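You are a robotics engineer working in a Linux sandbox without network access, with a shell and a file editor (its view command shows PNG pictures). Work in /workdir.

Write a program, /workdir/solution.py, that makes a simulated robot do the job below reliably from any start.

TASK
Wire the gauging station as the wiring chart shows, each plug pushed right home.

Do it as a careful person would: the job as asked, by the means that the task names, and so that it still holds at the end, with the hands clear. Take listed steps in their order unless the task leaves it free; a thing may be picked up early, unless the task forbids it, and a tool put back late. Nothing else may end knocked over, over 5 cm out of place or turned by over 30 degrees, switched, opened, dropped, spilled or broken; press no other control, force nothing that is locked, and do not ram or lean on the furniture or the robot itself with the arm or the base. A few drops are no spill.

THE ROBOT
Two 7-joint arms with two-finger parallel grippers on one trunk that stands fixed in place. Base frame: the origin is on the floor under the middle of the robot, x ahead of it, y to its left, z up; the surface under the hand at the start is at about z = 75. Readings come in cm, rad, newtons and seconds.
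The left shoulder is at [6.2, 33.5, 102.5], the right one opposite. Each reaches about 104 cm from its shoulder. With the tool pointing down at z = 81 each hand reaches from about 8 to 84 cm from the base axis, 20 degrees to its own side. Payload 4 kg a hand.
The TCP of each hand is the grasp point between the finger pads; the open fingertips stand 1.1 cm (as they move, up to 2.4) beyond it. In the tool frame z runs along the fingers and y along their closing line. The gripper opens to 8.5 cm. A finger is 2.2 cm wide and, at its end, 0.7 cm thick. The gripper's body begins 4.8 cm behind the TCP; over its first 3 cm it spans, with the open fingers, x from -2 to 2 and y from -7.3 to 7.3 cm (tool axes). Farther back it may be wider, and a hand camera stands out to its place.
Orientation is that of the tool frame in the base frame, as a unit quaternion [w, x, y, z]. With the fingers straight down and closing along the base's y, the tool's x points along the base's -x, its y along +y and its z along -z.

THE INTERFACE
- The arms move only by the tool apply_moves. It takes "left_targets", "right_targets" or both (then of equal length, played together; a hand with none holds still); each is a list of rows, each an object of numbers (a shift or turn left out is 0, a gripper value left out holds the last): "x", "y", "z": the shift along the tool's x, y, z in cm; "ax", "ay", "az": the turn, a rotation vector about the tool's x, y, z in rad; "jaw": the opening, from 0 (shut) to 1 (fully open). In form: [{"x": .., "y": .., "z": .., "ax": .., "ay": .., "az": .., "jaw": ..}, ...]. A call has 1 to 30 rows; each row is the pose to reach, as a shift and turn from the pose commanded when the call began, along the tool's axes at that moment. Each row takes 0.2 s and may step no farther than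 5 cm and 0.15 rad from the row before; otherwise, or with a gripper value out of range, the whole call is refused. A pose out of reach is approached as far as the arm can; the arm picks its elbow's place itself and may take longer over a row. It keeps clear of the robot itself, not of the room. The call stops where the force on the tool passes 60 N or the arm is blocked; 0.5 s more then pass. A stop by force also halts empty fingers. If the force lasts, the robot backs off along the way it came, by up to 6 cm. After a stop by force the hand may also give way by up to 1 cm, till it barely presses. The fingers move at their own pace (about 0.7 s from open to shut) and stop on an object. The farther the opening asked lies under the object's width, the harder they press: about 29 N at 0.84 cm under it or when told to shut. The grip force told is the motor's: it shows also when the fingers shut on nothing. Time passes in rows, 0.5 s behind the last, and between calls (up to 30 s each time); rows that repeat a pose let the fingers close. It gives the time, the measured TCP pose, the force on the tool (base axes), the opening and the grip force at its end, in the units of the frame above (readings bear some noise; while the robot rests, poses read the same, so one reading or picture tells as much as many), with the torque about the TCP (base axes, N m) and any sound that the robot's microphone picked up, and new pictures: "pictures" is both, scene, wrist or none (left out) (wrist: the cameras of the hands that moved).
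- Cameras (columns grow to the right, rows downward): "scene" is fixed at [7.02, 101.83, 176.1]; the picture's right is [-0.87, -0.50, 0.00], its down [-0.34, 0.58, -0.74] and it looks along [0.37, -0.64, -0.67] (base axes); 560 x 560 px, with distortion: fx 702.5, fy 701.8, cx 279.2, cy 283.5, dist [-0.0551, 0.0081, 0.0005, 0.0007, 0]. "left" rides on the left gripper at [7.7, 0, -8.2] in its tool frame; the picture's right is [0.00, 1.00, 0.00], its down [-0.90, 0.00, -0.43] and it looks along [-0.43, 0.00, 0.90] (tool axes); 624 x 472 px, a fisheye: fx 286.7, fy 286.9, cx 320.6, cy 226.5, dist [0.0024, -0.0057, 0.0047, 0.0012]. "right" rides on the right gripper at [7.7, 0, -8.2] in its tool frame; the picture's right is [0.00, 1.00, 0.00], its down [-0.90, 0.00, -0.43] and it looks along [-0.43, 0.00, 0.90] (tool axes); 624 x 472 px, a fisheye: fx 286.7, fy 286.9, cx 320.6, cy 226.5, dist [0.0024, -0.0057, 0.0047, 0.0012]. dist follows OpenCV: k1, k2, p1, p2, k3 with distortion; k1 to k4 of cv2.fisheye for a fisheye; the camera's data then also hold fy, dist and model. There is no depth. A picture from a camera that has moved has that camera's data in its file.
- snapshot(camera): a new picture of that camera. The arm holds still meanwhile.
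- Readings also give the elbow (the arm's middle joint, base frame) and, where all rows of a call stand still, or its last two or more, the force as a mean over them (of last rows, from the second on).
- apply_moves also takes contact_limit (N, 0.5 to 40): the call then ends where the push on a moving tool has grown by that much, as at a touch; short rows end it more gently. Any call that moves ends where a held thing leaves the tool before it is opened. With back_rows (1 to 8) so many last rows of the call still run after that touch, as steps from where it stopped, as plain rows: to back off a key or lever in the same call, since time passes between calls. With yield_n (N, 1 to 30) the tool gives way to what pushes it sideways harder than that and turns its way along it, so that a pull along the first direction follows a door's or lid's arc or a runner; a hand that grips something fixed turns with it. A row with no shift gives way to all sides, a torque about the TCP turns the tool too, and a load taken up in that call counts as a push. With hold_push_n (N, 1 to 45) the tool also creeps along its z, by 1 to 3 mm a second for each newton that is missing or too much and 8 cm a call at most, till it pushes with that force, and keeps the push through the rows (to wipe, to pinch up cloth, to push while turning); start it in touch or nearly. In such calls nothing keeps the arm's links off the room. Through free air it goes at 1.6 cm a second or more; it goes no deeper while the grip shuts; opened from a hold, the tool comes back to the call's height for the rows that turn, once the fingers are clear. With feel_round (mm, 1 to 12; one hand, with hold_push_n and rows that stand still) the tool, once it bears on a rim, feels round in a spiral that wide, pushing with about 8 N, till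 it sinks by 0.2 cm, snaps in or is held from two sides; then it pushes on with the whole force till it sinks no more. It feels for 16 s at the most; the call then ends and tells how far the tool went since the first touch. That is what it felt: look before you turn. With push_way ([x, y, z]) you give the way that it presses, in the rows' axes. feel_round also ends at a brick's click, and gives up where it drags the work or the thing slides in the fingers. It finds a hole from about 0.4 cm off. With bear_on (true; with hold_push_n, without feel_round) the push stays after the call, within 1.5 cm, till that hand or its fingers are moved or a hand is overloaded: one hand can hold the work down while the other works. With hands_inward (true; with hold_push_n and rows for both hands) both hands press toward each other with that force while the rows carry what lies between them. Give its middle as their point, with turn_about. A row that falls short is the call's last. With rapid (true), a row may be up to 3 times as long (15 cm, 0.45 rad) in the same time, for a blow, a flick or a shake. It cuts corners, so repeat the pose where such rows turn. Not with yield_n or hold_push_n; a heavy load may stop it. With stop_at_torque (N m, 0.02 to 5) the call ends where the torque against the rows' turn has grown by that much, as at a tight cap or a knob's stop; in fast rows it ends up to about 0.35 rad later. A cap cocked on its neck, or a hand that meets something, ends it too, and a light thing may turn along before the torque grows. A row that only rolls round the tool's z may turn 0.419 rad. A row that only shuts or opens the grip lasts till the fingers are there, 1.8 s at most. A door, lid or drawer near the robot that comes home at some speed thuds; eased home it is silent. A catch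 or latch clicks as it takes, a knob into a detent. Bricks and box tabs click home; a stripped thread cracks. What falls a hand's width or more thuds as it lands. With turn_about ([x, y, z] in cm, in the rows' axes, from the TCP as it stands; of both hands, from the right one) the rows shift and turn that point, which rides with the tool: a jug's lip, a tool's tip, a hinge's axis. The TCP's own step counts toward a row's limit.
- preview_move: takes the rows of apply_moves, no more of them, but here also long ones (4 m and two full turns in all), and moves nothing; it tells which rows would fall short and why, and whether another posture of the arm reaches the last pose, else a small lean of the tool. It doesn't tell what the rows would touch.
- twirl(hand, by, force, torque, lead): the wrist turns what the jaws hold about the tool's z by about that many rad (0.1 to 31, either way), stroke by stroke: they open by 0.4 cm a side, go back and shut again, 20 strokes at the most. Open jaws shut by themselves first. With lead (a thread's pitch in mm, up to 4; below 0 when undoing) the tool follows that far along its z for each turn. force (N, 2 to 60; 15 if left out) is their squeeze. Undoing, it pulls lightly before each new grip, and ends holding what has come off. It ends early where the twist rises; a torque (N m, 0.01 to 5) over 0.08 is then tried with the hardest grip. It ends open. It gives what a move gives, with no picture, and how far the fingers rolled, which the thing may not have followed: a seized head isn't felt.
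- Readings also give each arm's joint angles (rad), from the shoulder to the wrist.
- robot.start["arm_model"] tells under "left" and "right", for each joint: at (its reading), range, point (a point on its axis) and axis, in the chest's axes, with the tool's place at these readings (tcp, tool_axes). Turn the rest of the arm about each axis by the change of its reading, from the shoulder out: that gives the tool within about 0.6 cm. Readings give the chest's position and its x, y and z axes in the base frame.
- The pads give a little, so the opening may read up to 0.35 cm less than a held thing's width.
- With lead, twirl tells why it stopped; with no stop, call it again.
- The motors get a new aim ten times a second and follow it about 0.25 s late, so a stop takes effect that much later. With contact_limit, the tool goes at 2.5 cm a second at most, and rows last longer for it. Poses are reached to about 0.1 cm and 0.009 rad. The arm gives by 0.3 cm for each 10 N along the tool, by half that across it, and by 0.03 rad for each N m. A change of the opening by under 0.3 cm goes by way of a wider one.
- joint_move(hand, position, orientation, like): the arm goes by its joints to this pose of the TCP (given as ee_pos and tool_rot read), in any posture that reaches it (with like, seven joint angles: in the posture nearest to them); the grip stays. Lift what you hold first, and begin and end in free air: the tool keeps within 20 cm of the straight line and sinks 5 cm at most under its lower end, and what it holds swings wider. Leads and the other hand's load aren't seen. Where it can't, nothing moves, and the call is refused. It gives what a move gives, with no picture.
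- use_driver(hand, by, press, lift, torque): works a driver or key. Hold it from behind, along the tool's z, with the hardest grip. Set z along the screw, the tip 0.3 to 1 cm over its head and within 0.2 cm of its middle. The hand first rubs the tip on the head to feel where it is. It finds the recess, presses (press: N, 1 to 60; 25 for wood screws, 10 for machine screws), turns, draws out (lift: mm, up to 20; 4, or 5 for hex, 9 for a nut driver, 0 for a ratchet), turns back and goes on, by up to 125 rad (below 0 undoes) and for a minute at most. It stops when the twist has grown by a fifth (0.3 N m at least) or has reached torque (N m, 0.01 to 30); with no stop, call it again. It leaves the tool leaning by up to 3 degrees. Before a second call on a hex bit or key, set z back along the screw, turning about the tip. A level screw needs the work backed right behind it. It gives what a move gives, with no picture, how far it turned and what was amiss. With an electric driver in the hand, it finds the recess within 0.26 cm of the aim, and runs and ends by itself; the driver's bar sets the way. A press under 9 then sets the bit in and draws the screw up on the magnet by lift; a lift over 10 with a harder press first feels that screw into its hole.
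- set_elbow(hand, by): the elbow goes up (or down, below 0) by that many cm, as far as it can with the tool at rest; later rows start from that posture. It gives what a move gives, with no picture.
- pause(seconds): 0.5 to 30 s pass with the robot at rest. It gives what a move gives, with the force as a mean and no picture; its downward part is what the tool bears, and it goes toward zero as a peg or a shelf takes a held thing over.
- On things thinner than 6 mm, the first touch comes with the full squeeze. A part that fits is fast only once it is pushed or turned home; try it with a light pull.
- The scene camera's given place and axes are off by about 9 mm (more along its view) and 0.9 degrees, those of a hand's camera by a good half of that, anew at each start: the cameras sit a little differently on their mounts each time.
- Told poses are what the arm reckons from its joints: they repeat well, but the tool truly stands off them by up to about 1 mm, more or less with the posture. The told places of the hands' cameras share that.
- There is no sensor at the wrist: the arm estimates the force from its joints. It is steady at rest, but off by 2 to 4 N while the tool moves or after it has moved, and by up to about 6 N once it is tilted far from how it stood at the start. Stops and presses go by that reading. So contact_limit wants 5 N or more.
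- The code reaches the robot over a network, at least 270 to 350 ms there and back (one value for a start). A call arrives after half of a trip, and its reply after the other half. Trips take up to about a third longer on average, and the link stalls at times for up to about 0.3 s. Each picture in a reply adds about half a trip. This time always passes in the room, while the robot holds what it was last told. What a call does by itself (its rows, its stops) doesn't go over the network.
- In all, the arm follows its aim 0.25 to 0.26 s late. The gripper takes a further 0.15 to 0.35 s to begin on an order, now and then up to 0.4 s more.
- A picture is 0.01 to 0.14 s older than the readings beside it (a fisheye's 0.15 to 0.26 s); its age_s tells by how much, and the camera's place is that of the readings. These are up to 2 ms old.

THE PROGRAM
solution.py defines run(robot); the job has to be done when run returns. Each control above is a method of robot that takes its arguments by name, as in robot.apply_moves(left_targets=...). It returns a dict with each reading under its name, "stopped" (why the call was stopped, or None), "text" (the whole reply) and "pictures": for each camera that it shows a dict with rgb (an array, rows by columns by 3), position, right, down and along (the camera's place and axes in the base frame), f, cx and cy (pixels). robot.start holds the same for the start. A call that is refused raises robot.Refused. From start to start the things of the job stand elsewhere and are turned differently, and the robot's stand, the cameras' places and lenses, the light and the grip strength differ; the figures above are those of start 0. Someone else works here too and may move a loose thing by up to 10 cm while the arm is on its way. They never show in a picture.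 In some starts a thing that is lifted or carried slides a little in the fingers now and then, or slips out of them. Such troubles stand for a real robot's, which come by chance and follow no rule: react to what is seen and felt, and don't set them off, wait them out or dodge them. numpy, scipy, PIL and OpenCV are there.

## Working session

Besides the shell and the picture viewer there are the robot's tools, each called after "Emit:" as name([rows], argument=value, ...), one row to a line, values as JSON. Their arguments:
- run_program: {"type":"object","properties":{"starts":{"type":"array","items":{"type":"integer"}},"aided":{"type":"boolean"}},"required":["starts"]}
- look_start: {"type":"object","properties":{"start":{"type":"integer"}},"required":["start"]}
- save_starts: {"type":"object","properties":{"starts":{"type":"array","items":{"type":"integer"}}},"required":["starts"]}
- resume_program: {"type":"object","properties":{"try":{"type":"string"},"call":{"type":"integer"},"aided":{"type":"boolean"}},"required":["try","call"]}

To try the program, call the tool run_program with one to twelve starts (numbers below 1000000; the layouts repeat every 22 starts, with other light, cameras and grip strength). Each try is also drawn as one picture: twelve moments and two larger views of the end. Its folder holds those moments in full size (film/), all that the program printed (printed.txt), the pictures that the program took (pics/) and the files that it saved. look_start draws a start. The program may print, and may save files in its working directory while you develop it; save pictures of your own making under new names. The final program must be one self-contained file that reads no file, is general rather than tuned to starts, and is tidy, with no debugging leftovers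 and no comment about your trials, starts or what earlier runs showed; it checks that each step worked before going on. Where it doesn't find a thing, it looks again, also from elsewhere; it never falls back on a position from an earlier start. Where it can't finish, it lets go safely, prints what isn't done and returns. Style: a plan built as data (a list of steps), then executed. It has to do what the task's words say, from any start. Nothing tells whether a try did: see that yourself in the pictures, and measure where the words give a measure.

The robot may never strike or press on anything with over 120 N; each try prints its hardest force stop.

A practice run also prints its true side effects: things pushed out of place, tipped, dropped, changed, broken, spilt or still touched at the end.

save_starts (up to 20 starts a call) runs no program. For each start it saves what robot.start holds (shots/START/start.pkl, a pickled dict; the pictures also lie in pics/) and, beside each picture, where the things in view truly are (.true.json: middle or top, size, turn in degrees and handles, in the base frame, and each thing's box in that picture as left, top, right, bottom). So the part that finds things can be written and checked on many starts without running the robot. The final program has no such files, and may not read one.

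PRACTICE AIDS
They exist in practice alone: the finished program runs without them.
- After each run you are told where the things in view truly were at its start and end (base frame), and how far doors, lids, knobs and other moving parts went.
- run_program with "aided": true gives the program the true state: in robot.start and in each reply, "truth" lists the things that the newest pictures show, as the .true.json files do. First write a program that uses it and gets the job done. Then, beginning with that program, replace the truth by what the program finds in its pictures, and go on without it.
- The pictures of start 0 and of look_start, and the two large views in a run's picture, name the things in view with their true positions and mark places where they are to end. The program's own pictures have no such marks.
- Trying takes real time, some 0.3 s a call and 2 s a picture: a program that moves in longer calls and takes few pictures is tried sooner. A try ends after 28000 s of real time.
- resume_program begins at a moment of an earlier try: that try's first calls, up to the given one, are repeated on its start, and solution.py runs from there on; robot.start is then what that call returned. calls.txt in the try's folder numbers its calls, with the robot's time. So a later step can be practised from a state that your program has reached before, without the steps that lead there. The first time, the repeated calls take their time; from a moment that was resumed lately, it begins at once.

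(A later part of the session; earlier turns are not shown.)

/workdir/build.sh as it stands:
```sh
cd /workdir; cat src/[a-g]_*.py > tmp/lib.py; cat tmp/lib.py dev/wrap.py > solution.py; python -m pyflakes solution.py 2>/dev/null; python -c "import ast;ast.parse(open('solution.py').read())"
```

```bash
cd /workdir && cat src/d_station.py src/e_plugs.py src/f_chart.py
```

```text
# ---------------------------------------------------------------- the station

def ring_pattern(hole, panel, step, blur):
    """A socket from the front: dark hole, light ring, dark rim, then the panel's shade."""
    ticks = np.arange(-round(1.1 / step), round(1.1 / step) + 1) * step
    radius = np.hypot(*np.meshgrid(ticks, ticks))
    shade = np.select([radius < hole, radius < 0.78, radius < 0.88], [0.05, 1.0, 0.1], panel)
    return cv2.GaussianBlur(shade.astype(np.float32), (0, 0), blur / step)


def find_row(views):
    """The two ends of the row of sockets, left one first, from distant views; or None."""
    xs, ys = np.arange(40.0, 90.0, 0.2), np.arange(70.0, -70.0, -0.1)
    pattern, spots = ring_pattern(0.28, 0.2, 0.1, 0.15), []
    for view in views:
        strips = (view.sample(grid([x, 0, TABLE + SOCKET_HEIGHT], UP, np.arange(-11, 12) * 0.1, [0, 1, 0], ys))
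                  for x in xs)
        score = np.array([cv2.matchTemplate(s.mean(2), pattern, cv2.TM_CCOEFF_NORMED)[0] for s in strips])
        spots += [(xs[i], ys[j + 11], score[i, j]) for i, j in peaks(score, (25, 25), 0.8)[:12]]
    best, best_score = None, 0.0
    places, scores = np.array(spots).reshape(-1, 3)[:, :2], np.array(spots).reshape(-1, 3)[:, 2]
    for a in places:
        for b in places:
            if a[1] - b[1] < 30.0:
                continue
            along = unit(b - a)
            near = np.abs((places - a) @ [along[1], -along[0]]) < 1.2
            if near.sum() >= 5 and scores[near].sum() > best_score:
                best, best_score = places[near], scores[near].sum()
    if best is None:
        return None
    line = np.polyfit(best[:, 1], best[:, 0], 1)
    return [np.array([np.polyval(line, y), y, TABLE + SOCKET_HEIGHT]) for y in (best[:, 1].max(), best[:, 1].min())]


def find_rings(view, ends):
    """The pixels of the sockets that a close view shows in the row between ends."""
    step, left = 0.05, unit(ends[0] - ends[1])
    us, vs = np.arange(-15.0, np.linalg.norm(ends[0] - ends[1]) + 15.0, step), np.arange(-3.0, 3.0, step)
    points = grid(ends[1], UP, vs, left, us)
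    image = view.sample(points)
    grey = image.mean(2)
    score = np.max([cv2.matchTemplate(grey, ring_pattern(hole, panel, step, 0.08), cv2.TM_CCOEFF_NORMED)
                    for hole in (0.24, 0.38) for panel in (0.15, 0.6, 0.95)], axis=0)
    margin, rings = (len(vs) - len(score)) // 2, []
    for i, j in peaks(score, (len(vs) * 2, 61), 0.8):
        if not (0 < i < score.shape[0] - 1 and 0 < j < score.shape[1] - 1):
            continue
        point = points[i + margin, j + margin]
        if np.linalg.norm(point - view.pos) > 36.0 or abs(unit(point - view.pos) @ left) > 0.75:
            continue
        if grey[i:i + 2 * margin, j:j + 2 * margin].min() > 0:
            point = point + (vertex(score[i - 1:i + 2, j]) * UP + vertex(score[i, j - 1:j + 2]) * left) * step
            rings.append(view.project(point))
    return rings


def adjust(mounts, start, misfit):
    """Fits the cameras' mounts, in place, and further unknowns; returns the latter."""
    def errors(x):
        for mount, values in zip(mounts, x[:12].reshape(2, 6)):
            mount[:] = values
        return np.r_[misfit(x[12:]), x[:12] / np.tile(np.repeat([0.6, 0.01], 3), 2)]

    fit = optimize.least_squares(errors, np.r_[np.ravel(mounts), np.ravel(start)], loss="soft_l1", x_scale="jac")
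    errors(fit.x)
    return fit.x[12:]


def measure_sockets(views, ends, mounts):
    """All sockets that the close views agree on, from left to right. Corrects the mounts on the way."""
    height = TABLE + SOCKET_HEIGHT
    rings = {view: np.array(pixels) for view in views if len(pixels := find_rings(view, ends)) > 1}
    if len(rings) < 4:
        return []

    def located():
        return np.vstack([view.locate(pixels, height) for view, pixels in rings.items()])

    def off_line(line):
        x, y, _ = located().T
        return (x - np.polyval(line, y)) / 0.3

    def off_picture(places):
        places, errors = places.reshape(-1, 3), []
        for (view, pixels), shown in zip(rings.items(), np.split(numbers, breaks)):
            errors.append(view.project(places[shown]) - pixels)
        return np.r_[np.vstack(errors).ravel(), (places[:, 2] - height) / 0.2]

    adjust(mounts, [0.0, ends[0][0]], off_line)
    breaks = np.cumsum([len(pixels) for pixels in rings.values()])[:-1]
    for _ in range(3):
        points = located()
        numbers = hierarchy.fclusterdata(points, 2.2, "distance", method="average") - 1
        guesses = [np.median(points[numbers == k], axis=0) for k in range(numbers.max() + 1)]
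        places = adjust(mounts, guesses, off_picture).reshape(-1, 3)
    good = np.linalg.norm(located() - places[numbers], axis=1) < 0.4
    return sorted((place for k, place in enumerate(places) if good[numbers == k].sum() >= 2), key=lambda p: -p[1])


class Station:
    """The row of sockets. Places before it are told as along (to the right), out (from the panels) and up."""

    def __init__(self, first, last, sockets=None):
        self.sockets = sockets or {}
        self.seated = {}
        self.origin = np.r_[first[:2], TABLE]
        self.length = np.linalg.norm((last - first)[:2])
        self.right = unit((last - first) * [1, 1, 0])
        self.into = np.cross(UP, self.right)
        self.heading = np.arctan2(self.into[1], self.into[0])

    def place(self, along, out, up=0.0):
        return self.origin + along * self.right - out * self.into + up * UP

    def coordinates(self, points):
        offset = np.asarray(points) - self.origin
        return offset @ self.right, -offset @ self.into, offset[..., 2]

    def seat(self, name):
        """The middle of a plug that is right home in a socket."""
        return self.sockets[name] - 1.7 * self.into

    def beside(self, along):
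        """Whether a place along the row lies beyond the instruments."""
        return (along < -3.2) | (along > self.length + 4.0)

    def on_bench(self, points):
        along, out, _ = self.coordinates(points)
        return ((out > np.where(self.beside(along), -6.0, 0.3)) & (out < 37.0)
                & (along > -34.0) & (along < self.length + 25.0))

    def blocks(self, points):
        """Whether any of the points lies in or right at an instrument or a seated plug."""
        along, out, up = self.coordinates(points)
        solid = ~self.beside(along) & (((out < 0.3) & (up < 7.4)) | ((out < -1.6) & (up < 18.0)))
        for name in self.seated:
            solid |= (np.abs(along - self.coordinates(self.sockets[name])[0]) < 1.2) & (out < 5.5) & (up < 5.2)
        return solid.any()


# ---------------------------------------------------------------- leads on the bench

# Logarithm of each colour's red, green and blue over those of the bench top.
TINTS = {"red": (0.1, -0.75, -0.7), "yellow": (0.3, 0.15, -1.05), "green": (-0.8, -0.1, -0.5),
         "blue": (-1.1, -0.55, 0.15), "white": (0.16, 0.19, 0.24), "black": (-1.1, -1.1, -1.0)}
Plug = namedtuple("Plug", "colour pos heading score")


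def tint_of(image, seen):
    """The logarithm of a picture over its plain background; 0 where nothing is seen."""
    if not seen.any():
        return image * 0
    filled = np.where(seen[..., None], image, np.median(image[seen], axis=0))
    rough = cv2.resize(cv2.medianBlur(filled[::4, ::4].astype(np.uint8), 17), image.shape[1::-1]) + 3.0
    odd = np.abs(np.log((cv2.GaussianBlur(filled, (0, 0), 1.5) + 3) / rough)).max(-1) > 0.13
    plain = (seen & ~ndimage.binary_dilation(odd, iterations=3))[..., None].astype(np.float32).repeat(3, -1)
    total, weight = (cv2.GaussianBlur(layer, (0, 0), 14) for layer in ((image + 3) * plain, plain))
    return np.log((image + 3) * (weight + 0.01) / (total + 0.01 * rough)).astype(np.float32) * seen[..., None]


def colour_shares(tint):
    """For each colour, how fully (0 to 1) the pixels of a tint picture show it."""
    light = tint.mean(-1)
    hue = tint - light[..., None]
    strength = np.linalg.norm(hue, axis=-1) + 1e-6
    shares = {}
    for colour, model in TINTS.items():
        model_hue = np.array(model) - np.mean(model)
        if colour == "white":
            cool = cv2.GaussianBlur(tint[..., 2] - tint[..., 0], (0, 0), 1.0) / (model[2] - model[0])
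            share = np.maximum(light / np.mean(model) * 1.5 - 0.3, np.minimum(cool * 1.7 - 0.5, light * 5.0 + 2.0))
            purity = 2.0 - cv2.dilate(strength * (light > -0.8), np.ones((3, 3))) / 0.17
        elif colour == "black":
            share, purity = light / np.mean(model) * 1.5 - 0.3, 2.0 - strength / 0.17
        else:
            along = hue @ unit(model_hue)
            share, purity = along / np.linalg.norm(model_hue) * 1.7 - 0.3, (along / strength - 0.8) / 0.1
        shares[colour] = (np.clip(share, 0, 1) * np.clip(purity, 0, 1)).astype(np.float32)
    return shares


def bulky(tint, radius):
    """The pixels of things too broad to be leads."""
    marked = ndimage.binary_closing(np.abs(tint).max(-1) > 0.27, iterations=2)
    cores = ndimage.distance_transform_edt(marked) > radius
    return ndimage.distance_transform_edt(~cores) < 1.3 * radius if cores.any() else cores


def patch(along, across):
    """Points spread over two strips that lie mirrored about a plug's axis."""
    u, v = np.meshgrid(np.linspace(*along, 2 + int(abs(along[1] - along[0]) / 0.25)), np.linspace(*across, 3))
    return np.r_[np.c_[u.ravel(), v.ravel()], np.c_[u.ravel(), -v.ravel()]]


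class Bench:
    """What one view shows of the bench top, redrawn as seen from above."""
    STEP = 0.1
    # A plug's outline, pin ahead: (points, whether to look for black, not its own colour, weight).
    OUTLINE = [(patch((-1.6, 1.6), (0.3, 0.55)), False, 0.45), (patch((1.35, 1.6), (0.2, 0.45)), False, 0.15),
               (patch((-1.6, -1.35), (0.2, 0.45)), False, 0.1), (patch((-1.6, 1.6), (0.95, 1.2)), False, -0.45),
               (patch((1.9, 2.15), (0.1, 0.6)), False, -0.15), (patch((-2.3, -2.0), (0.55, 0.8)), False, -0.1),
               (patch((-2.6, -2.1), (0.0, 0.2)), True, 0.15), (patch((2.3, 2.8), (0.0, 0.2)), True, -0.1),
               (patch((-4.0, -3.2), (0.0, 0.12)), False, 0.15), (patch((3.3, 4.0), (0.0, 0.12)), False, -0.1)]

    def __init__(self, view, station, centre, size, level=PLUG_LEVEL):
        self.corner = np.array([centre[0] - size[0], centre[1] - size[1], level])
        self.seated = [view.locate(view.project(station.seat(name)), level) for name in station.seated]
        points = grid(self.corner, [1, 0, 0], np.arange(0, 2 * size[0], self.STEP),
                      [0, 1, 0], np.arange(0, 2 * size[1], self.STEP))
        pixels, image = view.project(points), view.sample(points)
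        sight = points - view.pos
        self.seen = (station.on_bench(points) & (pixels[..., 1] > 2) & (pixels[..., 1] < 268)
                     & (np.linalg.norm(pixels - view.centre, axis=-1) < 285)
                     & (np.linalg.norm(sight, axis=-1) < -1.75 * sight[..., 2]))
        self.tint = tint_of(image, self.seen)
        self.shares = colour_shares(self.tint * ~bulky(self.tint, 2.3 / self.STEP)[..., None])

    def read(self, layer, points):
        """A layer's values at a two-dimensional array of places."""
        cells = ((points[..., :2] - self.corner[:2]) / self.STEP).astype(np.float32)
        return cv2.remap(layer, cells[..., 1], cells[..., 0], cv2.INTER_LINEAR)

    def shows(self, points):
        return self.read(self.seen.astype(np.float32), points) > 0.5

    def strangers(self, plug, along, across):
        """How clearly (0 to 1) another lead shows on two strips that lie mirrored about a plug's axis."""
        u, v = patch(along, across).T
        points = plug.pos + np.outer(u, ahead(plug.heading)) + np.outer(v, ahead(plug.heading + np.pi / 2))
        return max(np.sort(self.read(share, points[None]).ravel())[-3:].mean()
                   for colour, share in self.shares.items() if colour != plug.colour)

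    def room(self, points, own):
        """The distance from each of the points to the nearest thing on the bench, but for one lead."""
        taken = (np.abs(self.tint).max(-1) > 0.16) | (self.shares["white"] > 0.5)
        taken &= cv2.dilate(self.shares[own], np.ones((9, 9))) < 0.5
        free = self.seen & ~ndimage.binary_opening(taken, np.ones((2, 2)))
        return self.read(ndimage.distance_transform_edt(free).astype(np.float32), points) * self.STEP

    def fit(self, colour, pose, shifts, turns):
        """The best of the poses (x, y, heading) round a given one, and its score."""
        poses = pose + np.stack(np.meshgrid(shifts, shifts, turns), -1).reshape(-1, 3)
        cos, sin = np.cos(poses[:, 2:]), np.sin(poses[:, 2:])
        scores = 0.0
        for outline, black, weight in self.OUTLINE:
            u, v = outline.T
            points = np.stack([poses[:, :1] + u * cos - v * sin, poses[:, 1:2] + u * sin + v * cos], -1)
            scores = scores + weight * self.read(self.shares["black" if black else colour], points).mean(1)
        return poses[scores.argmax()], scores.max()

    def cable(self, layer, pose):
        """How clearly (0 to 1) a layer shows a cable that leaves the tail of a plug, straight or bent."""
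        swing, bend = (values.reshape(-1, 1) for values in np.meshgrid(np.linspace(-0.5, 0.5, 9), np.linspace(-0.3, 0.3, 11)))
        headings = pose[2] + swing + bend * np.arange(0.0, 6.0, 0.25)
        steps = 0.25 * np.stack([np.cos(headings), np.sin(headings)], -1)
        return self.read(layer, pose[:2] - 2.8 * ahead(pose[2])[:2] - steps.cumsum(1)).mean(1).max()

    def plugs(self, colour, floor=0.6):
        """The loose plugs of one colour, the clearest first."""
        thick = cv2.GaussianBlur(self.shares[colour], (0, 0), 0.6 / self.STEP)
        thin = np.where(self.seen, cv2.dilate(self.shares[colour], np.ones((3, 3))), np.float32(0.6))
        plugs = []
        for cell in peaks(thick, 25, 0.6 * floor)[:6]:
            pose = np.r_[self.corner[:2] + np.array(cell) * self.STEP, 0.0]
            pose, _ = self.fit(colour, pose, np.arange(-5, 6) * 0.25, np.arange(36) * np.pi / 18)
            for way in (0.0, np.pi):
                fine, score = self.fit(colour, pose + [0, 0, way], np.arange(-8, 9) * 0.07, np.arange(-6, 7) * 0.03)
                DBG.append((colour, fine, score, self.cable(thin, fine)))
                score -= 0.3 * max(0.9 - self.cable(thin, fine), 0.0)
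                if score > floor and all(np.linalg.norm(fine[:2] - place[:2]) > 2.5 for place in self.seated):
                    plugs.append(Plug(colour, np.r_[fine[:2], PLUG_LEVEL], wrap(fine[2]), score))
        return distinct(plugs)


def socket_state(view, station, name, colour):
    """Whether a socket holds a plug of a colour, and whether no gap shows between the two."""
    seat = station.seat(name)
    body, front = (grid(seat, station.into, np.arange(*span, 0.05), station.right, np.linspace(-0.35, 0.35, 3))
                   for span in ((-1.0, 0.0), (0.0, 1.55)))
    bench = Bench(view, station, seat, (12.0, 12.0), seat[2])
    gap = np.log(view.sample(front) + 3).mean(1) - np.log(view.sample(body) + 3).mean((0, 1))
    return bench.read(bench.shares[colour], body).mean() > 0.5, np.linalg.norm(gap, axis=1).max() < 0.6


def distinct(plugs):
    """One plug for each place, the clearest first."""
    kept = []
    for plug in sorted(plugs, key=lambda plug: -plug.score):
        if all(np.linalg.norm(plug.pos - other.pos) > 2.0 for other in kept):
            kept.append(plug)
    return kept


# ---------------------------------------------------------------- the wiring chart

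Lead = namedtuple("Lead", "colour sockets")
# The sockets as they follow each other in the row, from left to right.
SOCKETS = ["probe A", "probe B", "probe C", "probe D", "unit 1", "unit 2", "unit 3", "unit 4",
           "unit lamp", "unit start", "signal lamp", "start sensor"]
# Logarithm of each ink's red, green and blue over those of the paper.
INKS = {"red": (-0.1, -1.3, -1.3), "yellow": (0.0, -0.25, -1.6), "green": (-1.4, -0.4, -1.1),
        "blue": (-1.6, -1.0, -0.2), "white": (0.0, 0.0, 0.0), "black": (-1.6, -1.6, -1.6)}


def lettering(ink):
    """A line of print and its last word, each cropped and brought to a common size and contrast."""
    strong = (ink >= 0.5 * ink.max()).sum(1)
    rows = np.flatnonzero(strong >= 0.3 * strong.max())
    line = ink[rows[0]:rows[-1] + 1]
    columns = np.flatnonzero(line.max(0) >= 0.6 * line.max())
    word = line[:, columns[np.diff(columns, prepend=columns[0]).argmax()]:columns[-1] + 1]
    height, width = word.shape
    word = np.pad(word, ((0, 0), (max(height - width, 0) // 2,) * 2))
    parts = [cv2.GaussianBlur(cv2.resize(part, size, interpolation=cv2.INTER_AREA), (0, 0), blur).ravel()
             for part, size, blur in ((line[:, columns[0]:columns[-1] + 1], (96, 16), 2.0),
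                                      (word, (16, 16) if width < 1.3 * height else (64, 4), 1.0))]
    return np.concatenate([unit(part - part.mean() + 1e-6) for part in parts]) / np.sqrt(2)


def printed(name):
    sheet = cv2.putText(np.zeros((90, 700), np.uint8), name.upper(), (10, 70), cv2.FONT_HERSHEY_SIMPLEX, 2, 255, 6)
    return lettering(sheet.astype(np.float32))


def drawn_leads(tint):
    """The leads that a chart draws with solid plugs, as (row, left plug's column, right plug's column)."""
    solid = ndimage.binary_opening(tint.min(-1) < -0.6, np.ones((13, 19)))
    blocks = [((rows.start + rows.stop) / 2, (columns.start + columns.stop) / 2)
              for rows, columns in ndimage.find_objects(ndimage.label(solid)[0])
              if rows.stop - rows.start < 32 and columns.stop - columns.start < 45]
    pairs = np.array([((a[0] + b[0]) / 2, a[1], b[1]) for a in blocks for b in blocks
                      if abs(a[0] - b[0]) < 8 and 110 < b[1] - a[1] < 260]).reshape(-1, 3)
    return max((pairs[np.abs(pairs[:, 1:] - pair[1:]).max(1) < 25] for pair in pairs), key=len, default=pairs)


def read_chart(view, station):
    """The leads that the chart behind the station lists, or None if it cannot be read."""
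    ticks, down = np.arange(-30.0, 30.0, 0.06), -UP * np.cos(0.52) - station.into * np.sin(0.52)
    image = view.sample(grid(view.pos + 30.0 * station.into - 14.0 * UP, down, ticks, station.right, ticks)) + 3
    paper = cv2.morphologyEx(cv2.GaussianBlur(image, (0, 0), 1.5), cv2.MORPH_CLOSE, np.ones((35, 35)))
    tint, ink = np.log(image / paper), 1 - image.sum(2) / paper.sum(2)
    drawn = drawn_leads(tint)
    if len(drawn) < 4:
        return None
    pitch = max(np.diff(np.sort(drawn[:, 0])).min(), 20.0)
    lines = np.polyfit(np.round((drawn[:, 0] - drawn[:, 0].min()) / pitch), drawn, 1)
    names, best, best_score = np.array([printed(name) for name in SOCKETS]), None, 0.45
    for first in (0, -1, -2):
        labels, shades = [], []
        for number in range(first, first + len(INKS)):
            row, left, right = lines[0] * number + lines[1]
            span = right - left
            for middle in (left - 0.68 * span, right + 0.63 * span):
                labels.append(lettering(cv2.getRectSubPix(ink, (int(1.08 * span), int(0.76 * pitch)),
                                                          (middle, row - 0.2 * pitch))))
            shades.append(cv2.getRectSubPix(tint, (9, 5), (left, row)).mean((0, 1)))
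        likeness = np.array(labels) @ names.T
        order = optimize.linear_sum_assignment(-likeness)
        unlike = np.linalg.norm(np.array(shades)[:, None] - np.array(list(INKS.values())), axis=-1)
        colours = optimize.linear_sum_assignment(unlike)
        if likeness[order].min() > best_score and unlike[colours].max() < 1.2:
            best_score = likeness[order].min()
            best = [Lead(list(INKS)[colour], (SOCKETS[a], SOCKETS[b]))
                    for colour, (a, b) in zip(colours[1], order[1].reshape(-1, 2))]
    return best
```

```bash
cd /workdir && cat dev/wrap.py dev/mock.py dev/data.py dev/mont.py dev/notes.sh; ls runs | tr '\n' ' '; cat tmp/t19.py tmp/t22.py; nproc
```

```text
# ---- development logging
import pickle as _pickle
np.set_printoptions(precision=2, suppress=True, linewidth=200, legacy='1.25')
_JOB = []
def note(*a): print(*a)
def keep(job): _JOB.append(job)
class _Spy:
    def __init__(s, r):
        s._r = r; s.start = r.start; s.Refused = r.Refused; s.n = 0; s.f = open('trace.txt', 'w'); s.pics = []
        s.chain = {h: Chain(r.start, h) for h in ('left', 'right')}
    def __getattr__(s, name):
        def call(**kw):
            import traceback
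            who = '>'.join(f.name for f in traceback.extract_stack()[:-1] if f.filename.endswith('solution.py') and f.name not in ('run', '_run', '<module>', 'follow', 'move', 'look', 'carry_out', 'plug_in', 'to_joints', '<genexpr>', '<listcomp>', 'look_from'))
            try: d = getattr(s._r, name)(**kw)
            except s.Refused as e:
                print('REFUSED', name, e, who, file=s.f, flush=True); raise
            s.n += 1
            if name == 'snapshot':
                p = d['pictures'][kw['camera']]
                s.pics.append(dict(p, name=f'{s.n} ' + who[-45:], n=s.n, hand=kw['camera'], truth=d.get('truth'), state=s.last if hasattr(s, 'last') else None,
                                   seated=dict(_JOB[0].station.seated) if _JOB and _JOB[0].station else {}))
                print(s.n, 'pic', len(s.pics) - 1, kw['camera'], who, file=s.f, flush=True)
            elif 'left_ee_pos' in d:
                s.last = {k: v for k, v in d.items() if k not in ('pictures', 'text')}
                hs = [h for h in ('left', 'right') if h + '_targets' in kw or kw.get('hand') == h]
                ex = [l[:150] for l in d['text'].split('\n') if not l.startswith(('left_', 'right_', 'chest', 't:', 'left joints', 'right joints', 'stops so'))]
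                for h in hs:
                    q = d[h + '_joint angles']
                    print(s.n, d['t'], name[:5], h, np.array(d[h + '_ee_pos']), 'F', np.array(d[h + '_wrist_force']), 'w', d[h + '_gripper_width'],
                          'lean %.2f' % Chain.lean(s.chain[h].forward(q)[2]), 'ey %.0f' % d[h + '_elbow'][1], who, ex or '', file=s.f, flush=True)
            return d
        return call
_run = run
def run(robot):
    spy = _Spy(robot)
    import builtins
    def _p(*a, **k):
        if 'file' in k: return builtins.print(*a, **k)
        builtins.print('##', *a, file=spy.f, flush=True)
        if a and (isinstance(a[0], Exception) or str(a[0]).lower().startswith(('not done', 'done'))): builtins.print(*a, **k)
    globals()['print'] = _p
    try: _run(spy)
    finally:
        _pickle.dump(spy.pics, open('log.pkl', 'wb'))
        if _JOB and _JOB[0].station:
            _pickle.dump((_JOB[0].station.sockets, {h: a.mount for h, a in _JOB[0].arms.items()}), open('cal.pkl', 'wb'))
"""Kinematic stand-in: shows recorded pictures taken nearest to the camera's present pose."""
import sys; sys.path.insert(0,'/workdir/dev')
import data
from data import *
data.note=lambda *a: print('  #',*a); data.keep=lambda j: None
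class Mock:
    class Refused(Exception): pass
    def __init__(s,start,run):
        s.start=pickle.load(open(f'/workdir/shots/{start}/start.pkl','rb')); s.d=dict(s.start); s.L=pickle.load(open(run+'/log.pkl','rb')); s.say=['it sank']; s.n=0
    def pose(s,h):
        w,x,y,z=s.d[h+'_tool_rot']; return np.array(s.d[h+'_ee_pos']),Rotation.from_quat([x,y,z,w]).as_matrix()
    def joint_move(s,hand,position,orientation,like):
        s.d.update({hand+'_ee_pos':position,hand+'_tool_rot':orientation,hand+'_joint angles':like,'stopped':None,'text':''}); return dict(s.d)
    def apply_moves(s,**k):
        json.dumps(k); h='left' if 'left_targets' in k else 'right'; r=k[h+'_targets'][-1]; p,R=s.pose(h); assert len(k[h+'_targets'])<=30
        x,y,z,w=Rotation.from_matrix(R@turn([r['ax'],r['ay'],r['az']])).as_quat()
        s.d.update({h+'_ee_pos':p+R@[r['x'],r['y'],r['z']],h+'_tool_rot':[w,x,y,z],'stopped':None,'text':''})
        if 'jaw' in r: s.d[h+'_gripper_width']=max(r['jaw']*8.5,1.4)
        if 'hold_push_n' in k: s.d['text']=s.say[s.n%len(s.say)]; s.n+=1
        return dict(s.d)
    def snapshot(s,camera):
        p,R=s.pose(camera); c=p+R@CAMERA
        return {'pictures':{camera:min(s.L,key=lambda q:np.linalg.norm(np.array(q['position'])-c)+30*np.linalg.norm(np.array(q['along'])-R@[-0.43,0,0.9]))}}
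if __name__=='__main__':
    m=Mock(0,'runs/013_start0'); m.L=m.L[:14]+[p for p in m.L if 'inspect' in p['name'] or 'hover' in p['name']]+pickle.load(open('runs/010_start0/log.pkl','rb'))[12:13]
    job=Wiring(m)
    print([carry_out(job,s) for s in OPENING]); job.survey()
    plan=wiring_plan(job); print([(s.action.__name__,s.arguments) for s in plan])
    m.say=['it sank','','','snap','nothing']
    for s in plan[:1]+plan[6:9]+plan[-1:]: print(s.arguments,carry_out(job,s._replace(tries=2)))
    print(job.undone()); print([carry_out(job,s) for s in wiring_plan(job)], job.withdraw())
import sys,pickle,time,glob,json,re
exec(open('/workdir/tmp/lib.py').read())
np.set_printoptions(precision=2,suppress=True,linewidth=200,legacy='1.25')
def load(run):
    L=pickle.load(open(run+'/log.pkl','rb')); S,M=pickle.load(open(run+'/cal.pkl','rb'))
    S=dict(S); v=list(S.values()); st=Station(v[0],v[-1],S)
    return L,st,M
def under(p):
    h=p['hand']; s=p['state']; w,x,y,z=s[h+'_tool_rot']; R=Rotation.from_quat([x,y,z,w]).as_matrix()
    pos=np.array(s[h+'_ee_pos'])+2.4*R[:,2]
    return np.r_[pos[:2],PLUG_LEVEL],np.arctan2(-R[1,0],-R[0,0])
def hovers(run,colour=None):
    out=[];c=None
    for l in open(run+'/trace.txt'):
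        m=re.match(r'## (red|yellow|green|blue|white|black) ',l)
        if m: c=m.group(1)
        m=re.match(r'\d+ pic (\d+) .*hover',l)
        if m and colour in (None,c): out.append((int(m.group(1)),c))
    return out
def show(b,layer=None):
    im=np.clip(np.exp(b.tint)*150,0,255).astype(np.uint8)[...,::-1] if layer is None else np.dstack([np.clip(layer*255,0,255).astype(np.uint8)]*3)
    return np.ascontiguousarray(im[::-1,::-1])
def parts(b,p):
    o=[]
    for outline,black,w in b.OUTLINE:
        u,v=outline.T
        pts=p.pos+np.outer(u,ahead(p.heading))+np.outer(v,ahead(p.heading+np.pi/2))
        o.append(b.read(b.shares['black' if black else p.colour],pts[None]).mean())
    return np.array(o)
"""mont.py [-c] RUN:idx,idx RUN:idx ...  (-c: lower part only, half size rows)"""
import sys,pickle,cv2,numpy as np
ims=[]
for a in sys.argv[1:]:
    run,sel=a.split(':'); b,s=run.split('/'); l=pickle.load(open(f'/workdir/runs/{int(b):03d}_start{s}/log.pkl','rb'))
    for i in sel.split(','):
        p=l[int(i)]; im=np.ascontiguousarray(p['rgb'][::-1,::-1,::-1][130:]); im=np.clip(im*(150/max(np.percentile(im,80),60)),0,255).astype(np.uint8)
        cv2.putText(im,f"{run}:{i} {p['hand'][0]} "+p['name'][-18:],(5,15),0,0.55,(0,255,255),2); ims.append(im)
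n=3 if len(ims)!=4 and len(ims)>2 else min(2,len(ims))
while len(ims)%n: ims.append(ims[0]*0)
cv2.imwrite('/workdir/tmp/a.png',np.vstack([np.hstack(ims[i:i+n]) for i in range(0,len(ims),n)]))
# compact notes with picture numbers: notes.sh RUN
awk '/ pic /{p=$3} /^## /{sub(/^## /,""); gsub(/array\(/,""); gsub(/\)/,""); gsub(/ +/," "); gsub(/\[ /,"["); gsub(/ ,/,","); if ($0!~/^(held|chart)/) print "p" p, $0}' $1/trace.txt | cut -c1-${2:-150}
002_start1 004_start0 005_start0 006_start0 007_start0 008_start0 009_start18 009_start3 009_start7 009_start9 010_start0 010_start1 010_start10 010_start11 010_start2 010_start3 010_start4 010_start5 010_start6 010_start7 010_start8 010_start9 011_start12 011_start13 011_start14 011_start15 011_start16 011_start17 011_start18 011_start19 011_start20 011_start21 012_start0 012_start1 012_start3 013_start0 013_start1 013_start11 013_start2 014_start22 014_start25 014_start26 014_start27 014_start29 014_start30 014_start32 014_start35 014_start37 014_start41 014_start42 014_start43 import sys,pickle,time,json,glob
exec(open('tmp/lib.py').read())
cal=pickle.load(open('tmp/cal.pkl','rb'))
for s in range(22):
    S=cal[s][0]; st=Station(S[0],S[-1])
    T={}
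    for f in glob.glob(f'/workdir/shots/{s}/pics/*.true.json'):
        for t in json.load(open(f))['things']:
            if 'lead' in t['name']: T[t['name'].split()[0]]=sorted({tuple(c) for c in t['corners']},key=lambda c:-c[1])
    o=''
    for c,P in sorted(T.items(),key=lambda kv:-np.mean([p[0] for p in kv[1]])):
        a,b=[st.coordinates(np.array(p))[:2] for p in (P[0],P[-1])]
        o+=' %s(%.0f,%.1f|%.0f,%.1f)'%(c[:3],a[0]-2.5,a[1],b[0]+2.5,b[1])
    print(s,'%.0f'%S[0][0],o)
import sys; sys.path.insert(0,'dev')
import data
from data import *
data.DBG=DBG=[]
def show_(run,i,col,centre=None):
    L,st,M=load('runs/014_start%d'%run); p=L[i]; st.seated=p['seated']; v=View(p,M[p['hand']]); DBG.clear()
    b=Bench(v,st,under(p)[0],(12,12)) if 'hover' in p['name'] else Bench(v,st,st.place(st.coordinates(v.pos)[0],16),(22,40))
    t=time.time(); b.plugs(col)
    print(run,i,col,'%.2fs'%(time.time()-t),' | '.join('(%.0f,%.0f,%.1f) %.2f c%.2f'%(*st.coordinates(np.r_[f[:2],75])[:2],wrap(f[2]),s,c) for _,f,s,c in DBG if s>0.55))
for a in [(22,34,'yellow'),(22,44,'black'),(22,45,'black'),(22,46,'black'),(22,47,'black'),(42,95,'black'),(42,96,'black'),(42,54,'black'),(37,31,'black'),(25,39,'black')]: show_(*a)
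for run in (22,25,26,27,29,32,35,37,41,42,43,30):
    L,st,M=load('runs/014_start%d'%run); i=[k for k,p in enumerate(L) if 'survey' in p['name']][:2]
    o=[]
    for k in i:
        p=L[k]; v=View(p,M[p['hand']]); b=Bench(v,st,st.place(st.coordinates(v.pos)[0],16),(22,40))
        for c in TINTS: o+=['%s%.0f'%(c[0] if c!='black' else 'k',q.score*100) for q in b.plugs(c,0.45)]
    print(run,' '.join(o))
2
```

View /workdir/start0/pics/000_scene.png

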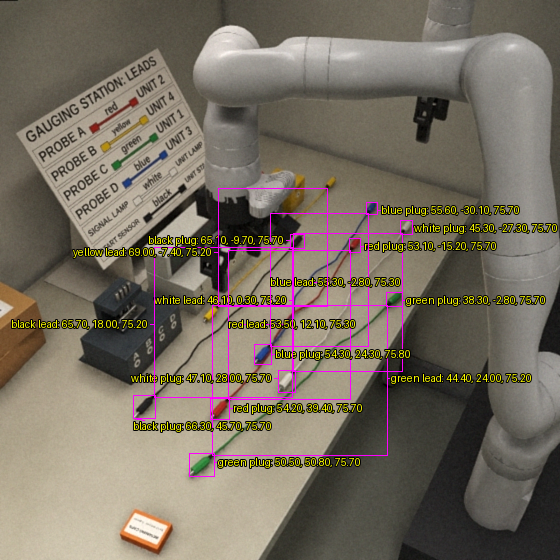

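```bash
cd /workdir && sed -i '/DBG.append/d' src/e_plugs.py && sh build.sh && python tmp/t19.py; sed -n '/def tow/,/^    def [a-su-z]/p' tmp/g_job_013.py; sed -n '/def plug_in/,$p' tmp/g_job_013.py
```

```text
0 72  yel(20,2.5|75,2.3) bla(-5,5.4|50,6.3) blu(16,17.4|70,15.8) red(1,17.4|56,18.2) whi(12,24.5|67,26.0) gre(-11,21.6|43,32.6)
1 67  yel(14,7.2|69,10.7) bla(-6,16.6|49,12.5) blu(12,15.7|67,17.2) red(-2,22.6|53,22.1) whi(6,24.7|61,23.4) gre(11,33.7|66,27.8)
2 62  blu(21,6.8|76,4.6) bla(-5,8.1|49,3.9) yel(10,4.9|64,12.1) whi(18,24.1|72,15.0) red(-6,24.5|49,20.6) gre(9,32.4|63,29.6)
3 71  bla(-10,2.9|45,4.0) yel(12,9.9|67,15.1) blu(3,16.4|58,18.8) red(-10,23.2|45,19.6) whi(16,22.4|71,21.8) gre(8,31.5|63,29.4)
4 62  yel(17,6.7|71,0.7) bla(-1,13.3|53,3.8) blu(13,15.4|68,15.1) red(6,20.4|61,25.8) whi(8,25.2|63,30.9) gre(-4,27.8|51,31.8)
5 61  blu(14,3.6|69,3.2) red(-0,15.9|54,6.9) bla(11,14.0|66,13.5) yel(6,9.7|60,19.3) whi(11,25.1|66,30.2) gre(-2,25.4|53,30.9)
6 61  yel(11,10.3|66,6.0) red(-4,18.4|49,6.4) bla(-8,13.2|47,12.4) blu(7,15.5|62,17.8) whi(16,23.2|71,21.8) gre(-6,30.0|49,31.2)
7 66  blu(-3,6.5|52,3.6) bla(-4,11.2|51,10.1) yel(5,9.8|60,13.7) red(-2,17.4|52,29.4) whi(10,24.8|64,22.1) gre(9,33.9|63,27.5)
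8 71  yel(8,4.6|63,6.9) bla(-4,8.8|50,13.7) red(-9,16.8|45,6.7) blu(16,16.0|70,21.7) whi(16,22.4|71,27.0) gre(-2,29.5|53,29.3)
9 62  blu(21,6.4|76,8.9) yel(5,8.7|59,12.6) bla(-8,18.3|45,6.5) red(-5,23.2|49,18.7) whi(5,24.4|59,27.5) gre(-10,27.0|45,28.2)
10 61  yel(12,4.7|67,3.3) blu(19,3.4|73,11.5) bla(-3,14.2|52,13.4) whi(17,21.8|71,16.6) red(2,24.3|57,22.2) gre(12,28.5|67,32.0)
11 67  bla(-0,5.0|55,5.1) yel(16,9.7|71,6.0) blu(6,18.4|61,17.8) whi(18,25.3|72,17.4) red(1,22.4|55,22.3) gre(4,30.4|59,31.8)
12 67  yel(10,3.5|64,7.3) bla(-12,5.0|42,12.5) blu(13,14.8|68,14.7) whi(9,23.2|63,20.1) red(-1,25.8|53,21.5) gre(9,29.6|63,33.0)
13 71  yel(11,12.0|64,6.1) bla(3,4.6|57,13.7) red(-10,14.2|43,4.2) blu(19,4.5|73,14.7) whi(9,23.6|64,22.1) gre(-9,24.6|46,32.4)
14 71  yel(9,8.0|64,11.7) bla(0,10.2|54,16.2) blu(8,15.0|63,19.3) red(-6,18.8|49,20.7) gre(-1,24.6|54,30.3) whi(9,24.4|63,31.8)
15 61  blu(8,5.0|63,3.7) bla(-11,4.1|43,12.4) yel(3,9.4|58,10.9) red(-2,26.1|52,20.0) gre(8,28.5|62,27.3) whi(10,24.2|64,32.0)
16 61  blu(17,3.5|71,12.4) yel(8,7.9|63,14.0) bla(11,12.6|66,17.4) red(2,18.3|57,19.7) whi(19,22.7|74,26.8) gre(-6,22.1|48,28.6)
17 66  bla(-3,4.9|52,9.7) yel(6,9.0|61,13.8) blu(21,17.4|75,7.9) red(1,15.9|56,18.9) gre(-6,20.6|48,27.2) whi(15,29.6|69,20.3)
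18 72  yel(8,8.1|60,7.9) blu(18,3.6|72,13.1) bla(-11,9.5|44,12.8) red(-4,16.1|51,20.7) whi(5,24.5|60,27.4) gre(-11,25.4|44,29.5)
19 66  yel(11,3.8|66,3.7) bla(-5,13.7|50,13.8) blu(18,15.3|73,18.8) red(-3,23.6|52,21.1) whi(10,32.5|64,22.2) gre(-3,30.8|52,31.4)
20 67  yel(20,2.7|75,1.5) blu(11,5.5|66,2.8) bla(-11,5.2|43,11.8) whi(20,14.4|75,13.4) red(-2,25.3|53,19.6) gre(12,29.7|67,31.8)
21 61  bla(-9,8.5|45,4.7) yel(17,5.5|71,13.2) blu(3,18.2|58,17.3) red(-6,24.3|48,19.2) whi(16,24.1|70,28.6) gre(6,32.4|61,30.5)
    def tow(self, arm, other):
        """Pulls a lead by the held plug till its other one comes out into the open."""
        station = self.station
        along = np.clip(station.coordinates(arm.pos)[0], -8.0, station.length + 10.0)
        for out in (30.0, 26.0, 22.0, 16.0, 10.0):
            pos, span = station.place(along, out), 0.0
            if other is not None:
                back = (other.pos - pos) * [1, 1, 0]
                span = np.linalg.norm(back)
                if not self.grasps(Plug(other.colour, other.pos - 14.0 * unit(back), np.arctan2(*back[1::-1]), 1.0)):
                    continue
            pos[2] += np.sqrt(np.clip((LEAD_LENGTH + 16.0) ** 2 - span ** 2, 18.0 ** 2, 60.0 ** 2))
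            for tilt in (TILT, 0.6, 0.9):
                if arm.posture(pos, attitude(station.heading, tilt)) is not None:
                    print('tow', np.array(station.coordinates(pos)), tilt)
                    arm.travel(pos, attitude(station.heading, tilt))
                    self.check_hold(arm)
                    return

    def lay_down(self, arm, name=None):
    def plug_in(self, lead, failures):
        """Puts one more plug of a lead into its socket, or else brings it to a better place."""
        station = self.station
        empty = [name for name in self.SOCKETS if name in lead.sockets and name not in station.seated]
        self.survey(lambda: len(self.plugs(lead.colour, 0.72)) == len(empty))
        plugs = sorted(self.plugs(lead.colour), key=lambda plug: -plug.pos[1])
        print(lead.colour, empty, [(np.array(station.coordinates(p.pos)[:2]).round(1).tolist(), round(float(p.heading), 1), round(float(p.score), 2)) for p in plugs])
        if not plugs:
            raise Trouble(f"no loose {lead.colour} plug is in sight")
        if len(plugs) == 2:
            choices = sorted(zip(plugs, empty, plugs[::-1]), reverse=failures % 2 == 1,
                             key=lambda choice: np.linalg.norm(station.sockets[choice[1]] - choice[2].pos))
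        else:
            name = min(empty, key=lambda name: np.linalg.norm(station.sockets[name] - plugs[0].pos))
            choices = [(plugs[0], name, None)]
        for plug, name, other in choices:
            if grasps := self.grasps(plug):
                break
        else:
            return self.rake(max(plugs, key=lambda plug: station.coordinates(plug.pos)[1]))
        grasps.sort(key=lambda grasp: (grasp.arm.hand == "left") != (plug.pos[1] + station.sockets[name][1] > 0))
        direct = [grasp for grasp in grasps if not grasp.backwards and self.before_socket(grasp.arm, name)]
        grasp = (direct or grasps)[0]
        self.pick(grasp)
        if len(empty) == 2 and not self.grasps(other):
            self.tow(grasp.arm, other)
        if direct:
            self.insert(grasp.arm, name)
        else:
            self.lay_down(grasp.arm, name)

    def wire(self, lead):
        failures = 0
        for _ in range(8):
            if all(name in self.station.seated for name in lead.sockets) or failures == 3:
                return
            try:
                self.plug_in(lead, failures)
            except Trouble as trouble:
                print(trouble)
                failures += 1
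                self.recover()

    def inspect(self):
        station = self.station
        for hand, share in (("left", 0.1), ("left", 0.42), ("right", 0.6), ("right", 0.9)):
            arm = self.call_up(hand)
            pose = camera_pose(station.place(share * station.length, 12.0, 28.0), station.heading, 0.1)
            if arm.posture(*pose) is not None:
                arm.travel(*pose)
                arm.look()


CHART = [Lead("red", ("probe A", "unit 2")), Lead("yellow", ("probe B", "unit 4")), Lead("green", ("probe C", "unit 1")),
         Lead("blue", ("probe D", "unit 3")), Lead("white", ("signal lamp", "unit lamp")),
         Lead("black", ("start sensor", "unit start"))]


def run(robot):
    job = Wiring(robot)
    job.find_station()
    keep(job)
    job.survey(lambda: len(job.benches) == 2)
    leads = sorted(CHART, key=lambda lead: min([job.station.coordinates(p.pos)[1] for p in job.plugs(lead.colour)] + [99]))
    for lead in leads * 2:
        job.wire(lead)
    job.inspect()
    for arm in job.arms.values():
        arm.go_home()
    print("NOT DONE:", [name for name in job.SOCKETS if name not in job.station.seated])
```

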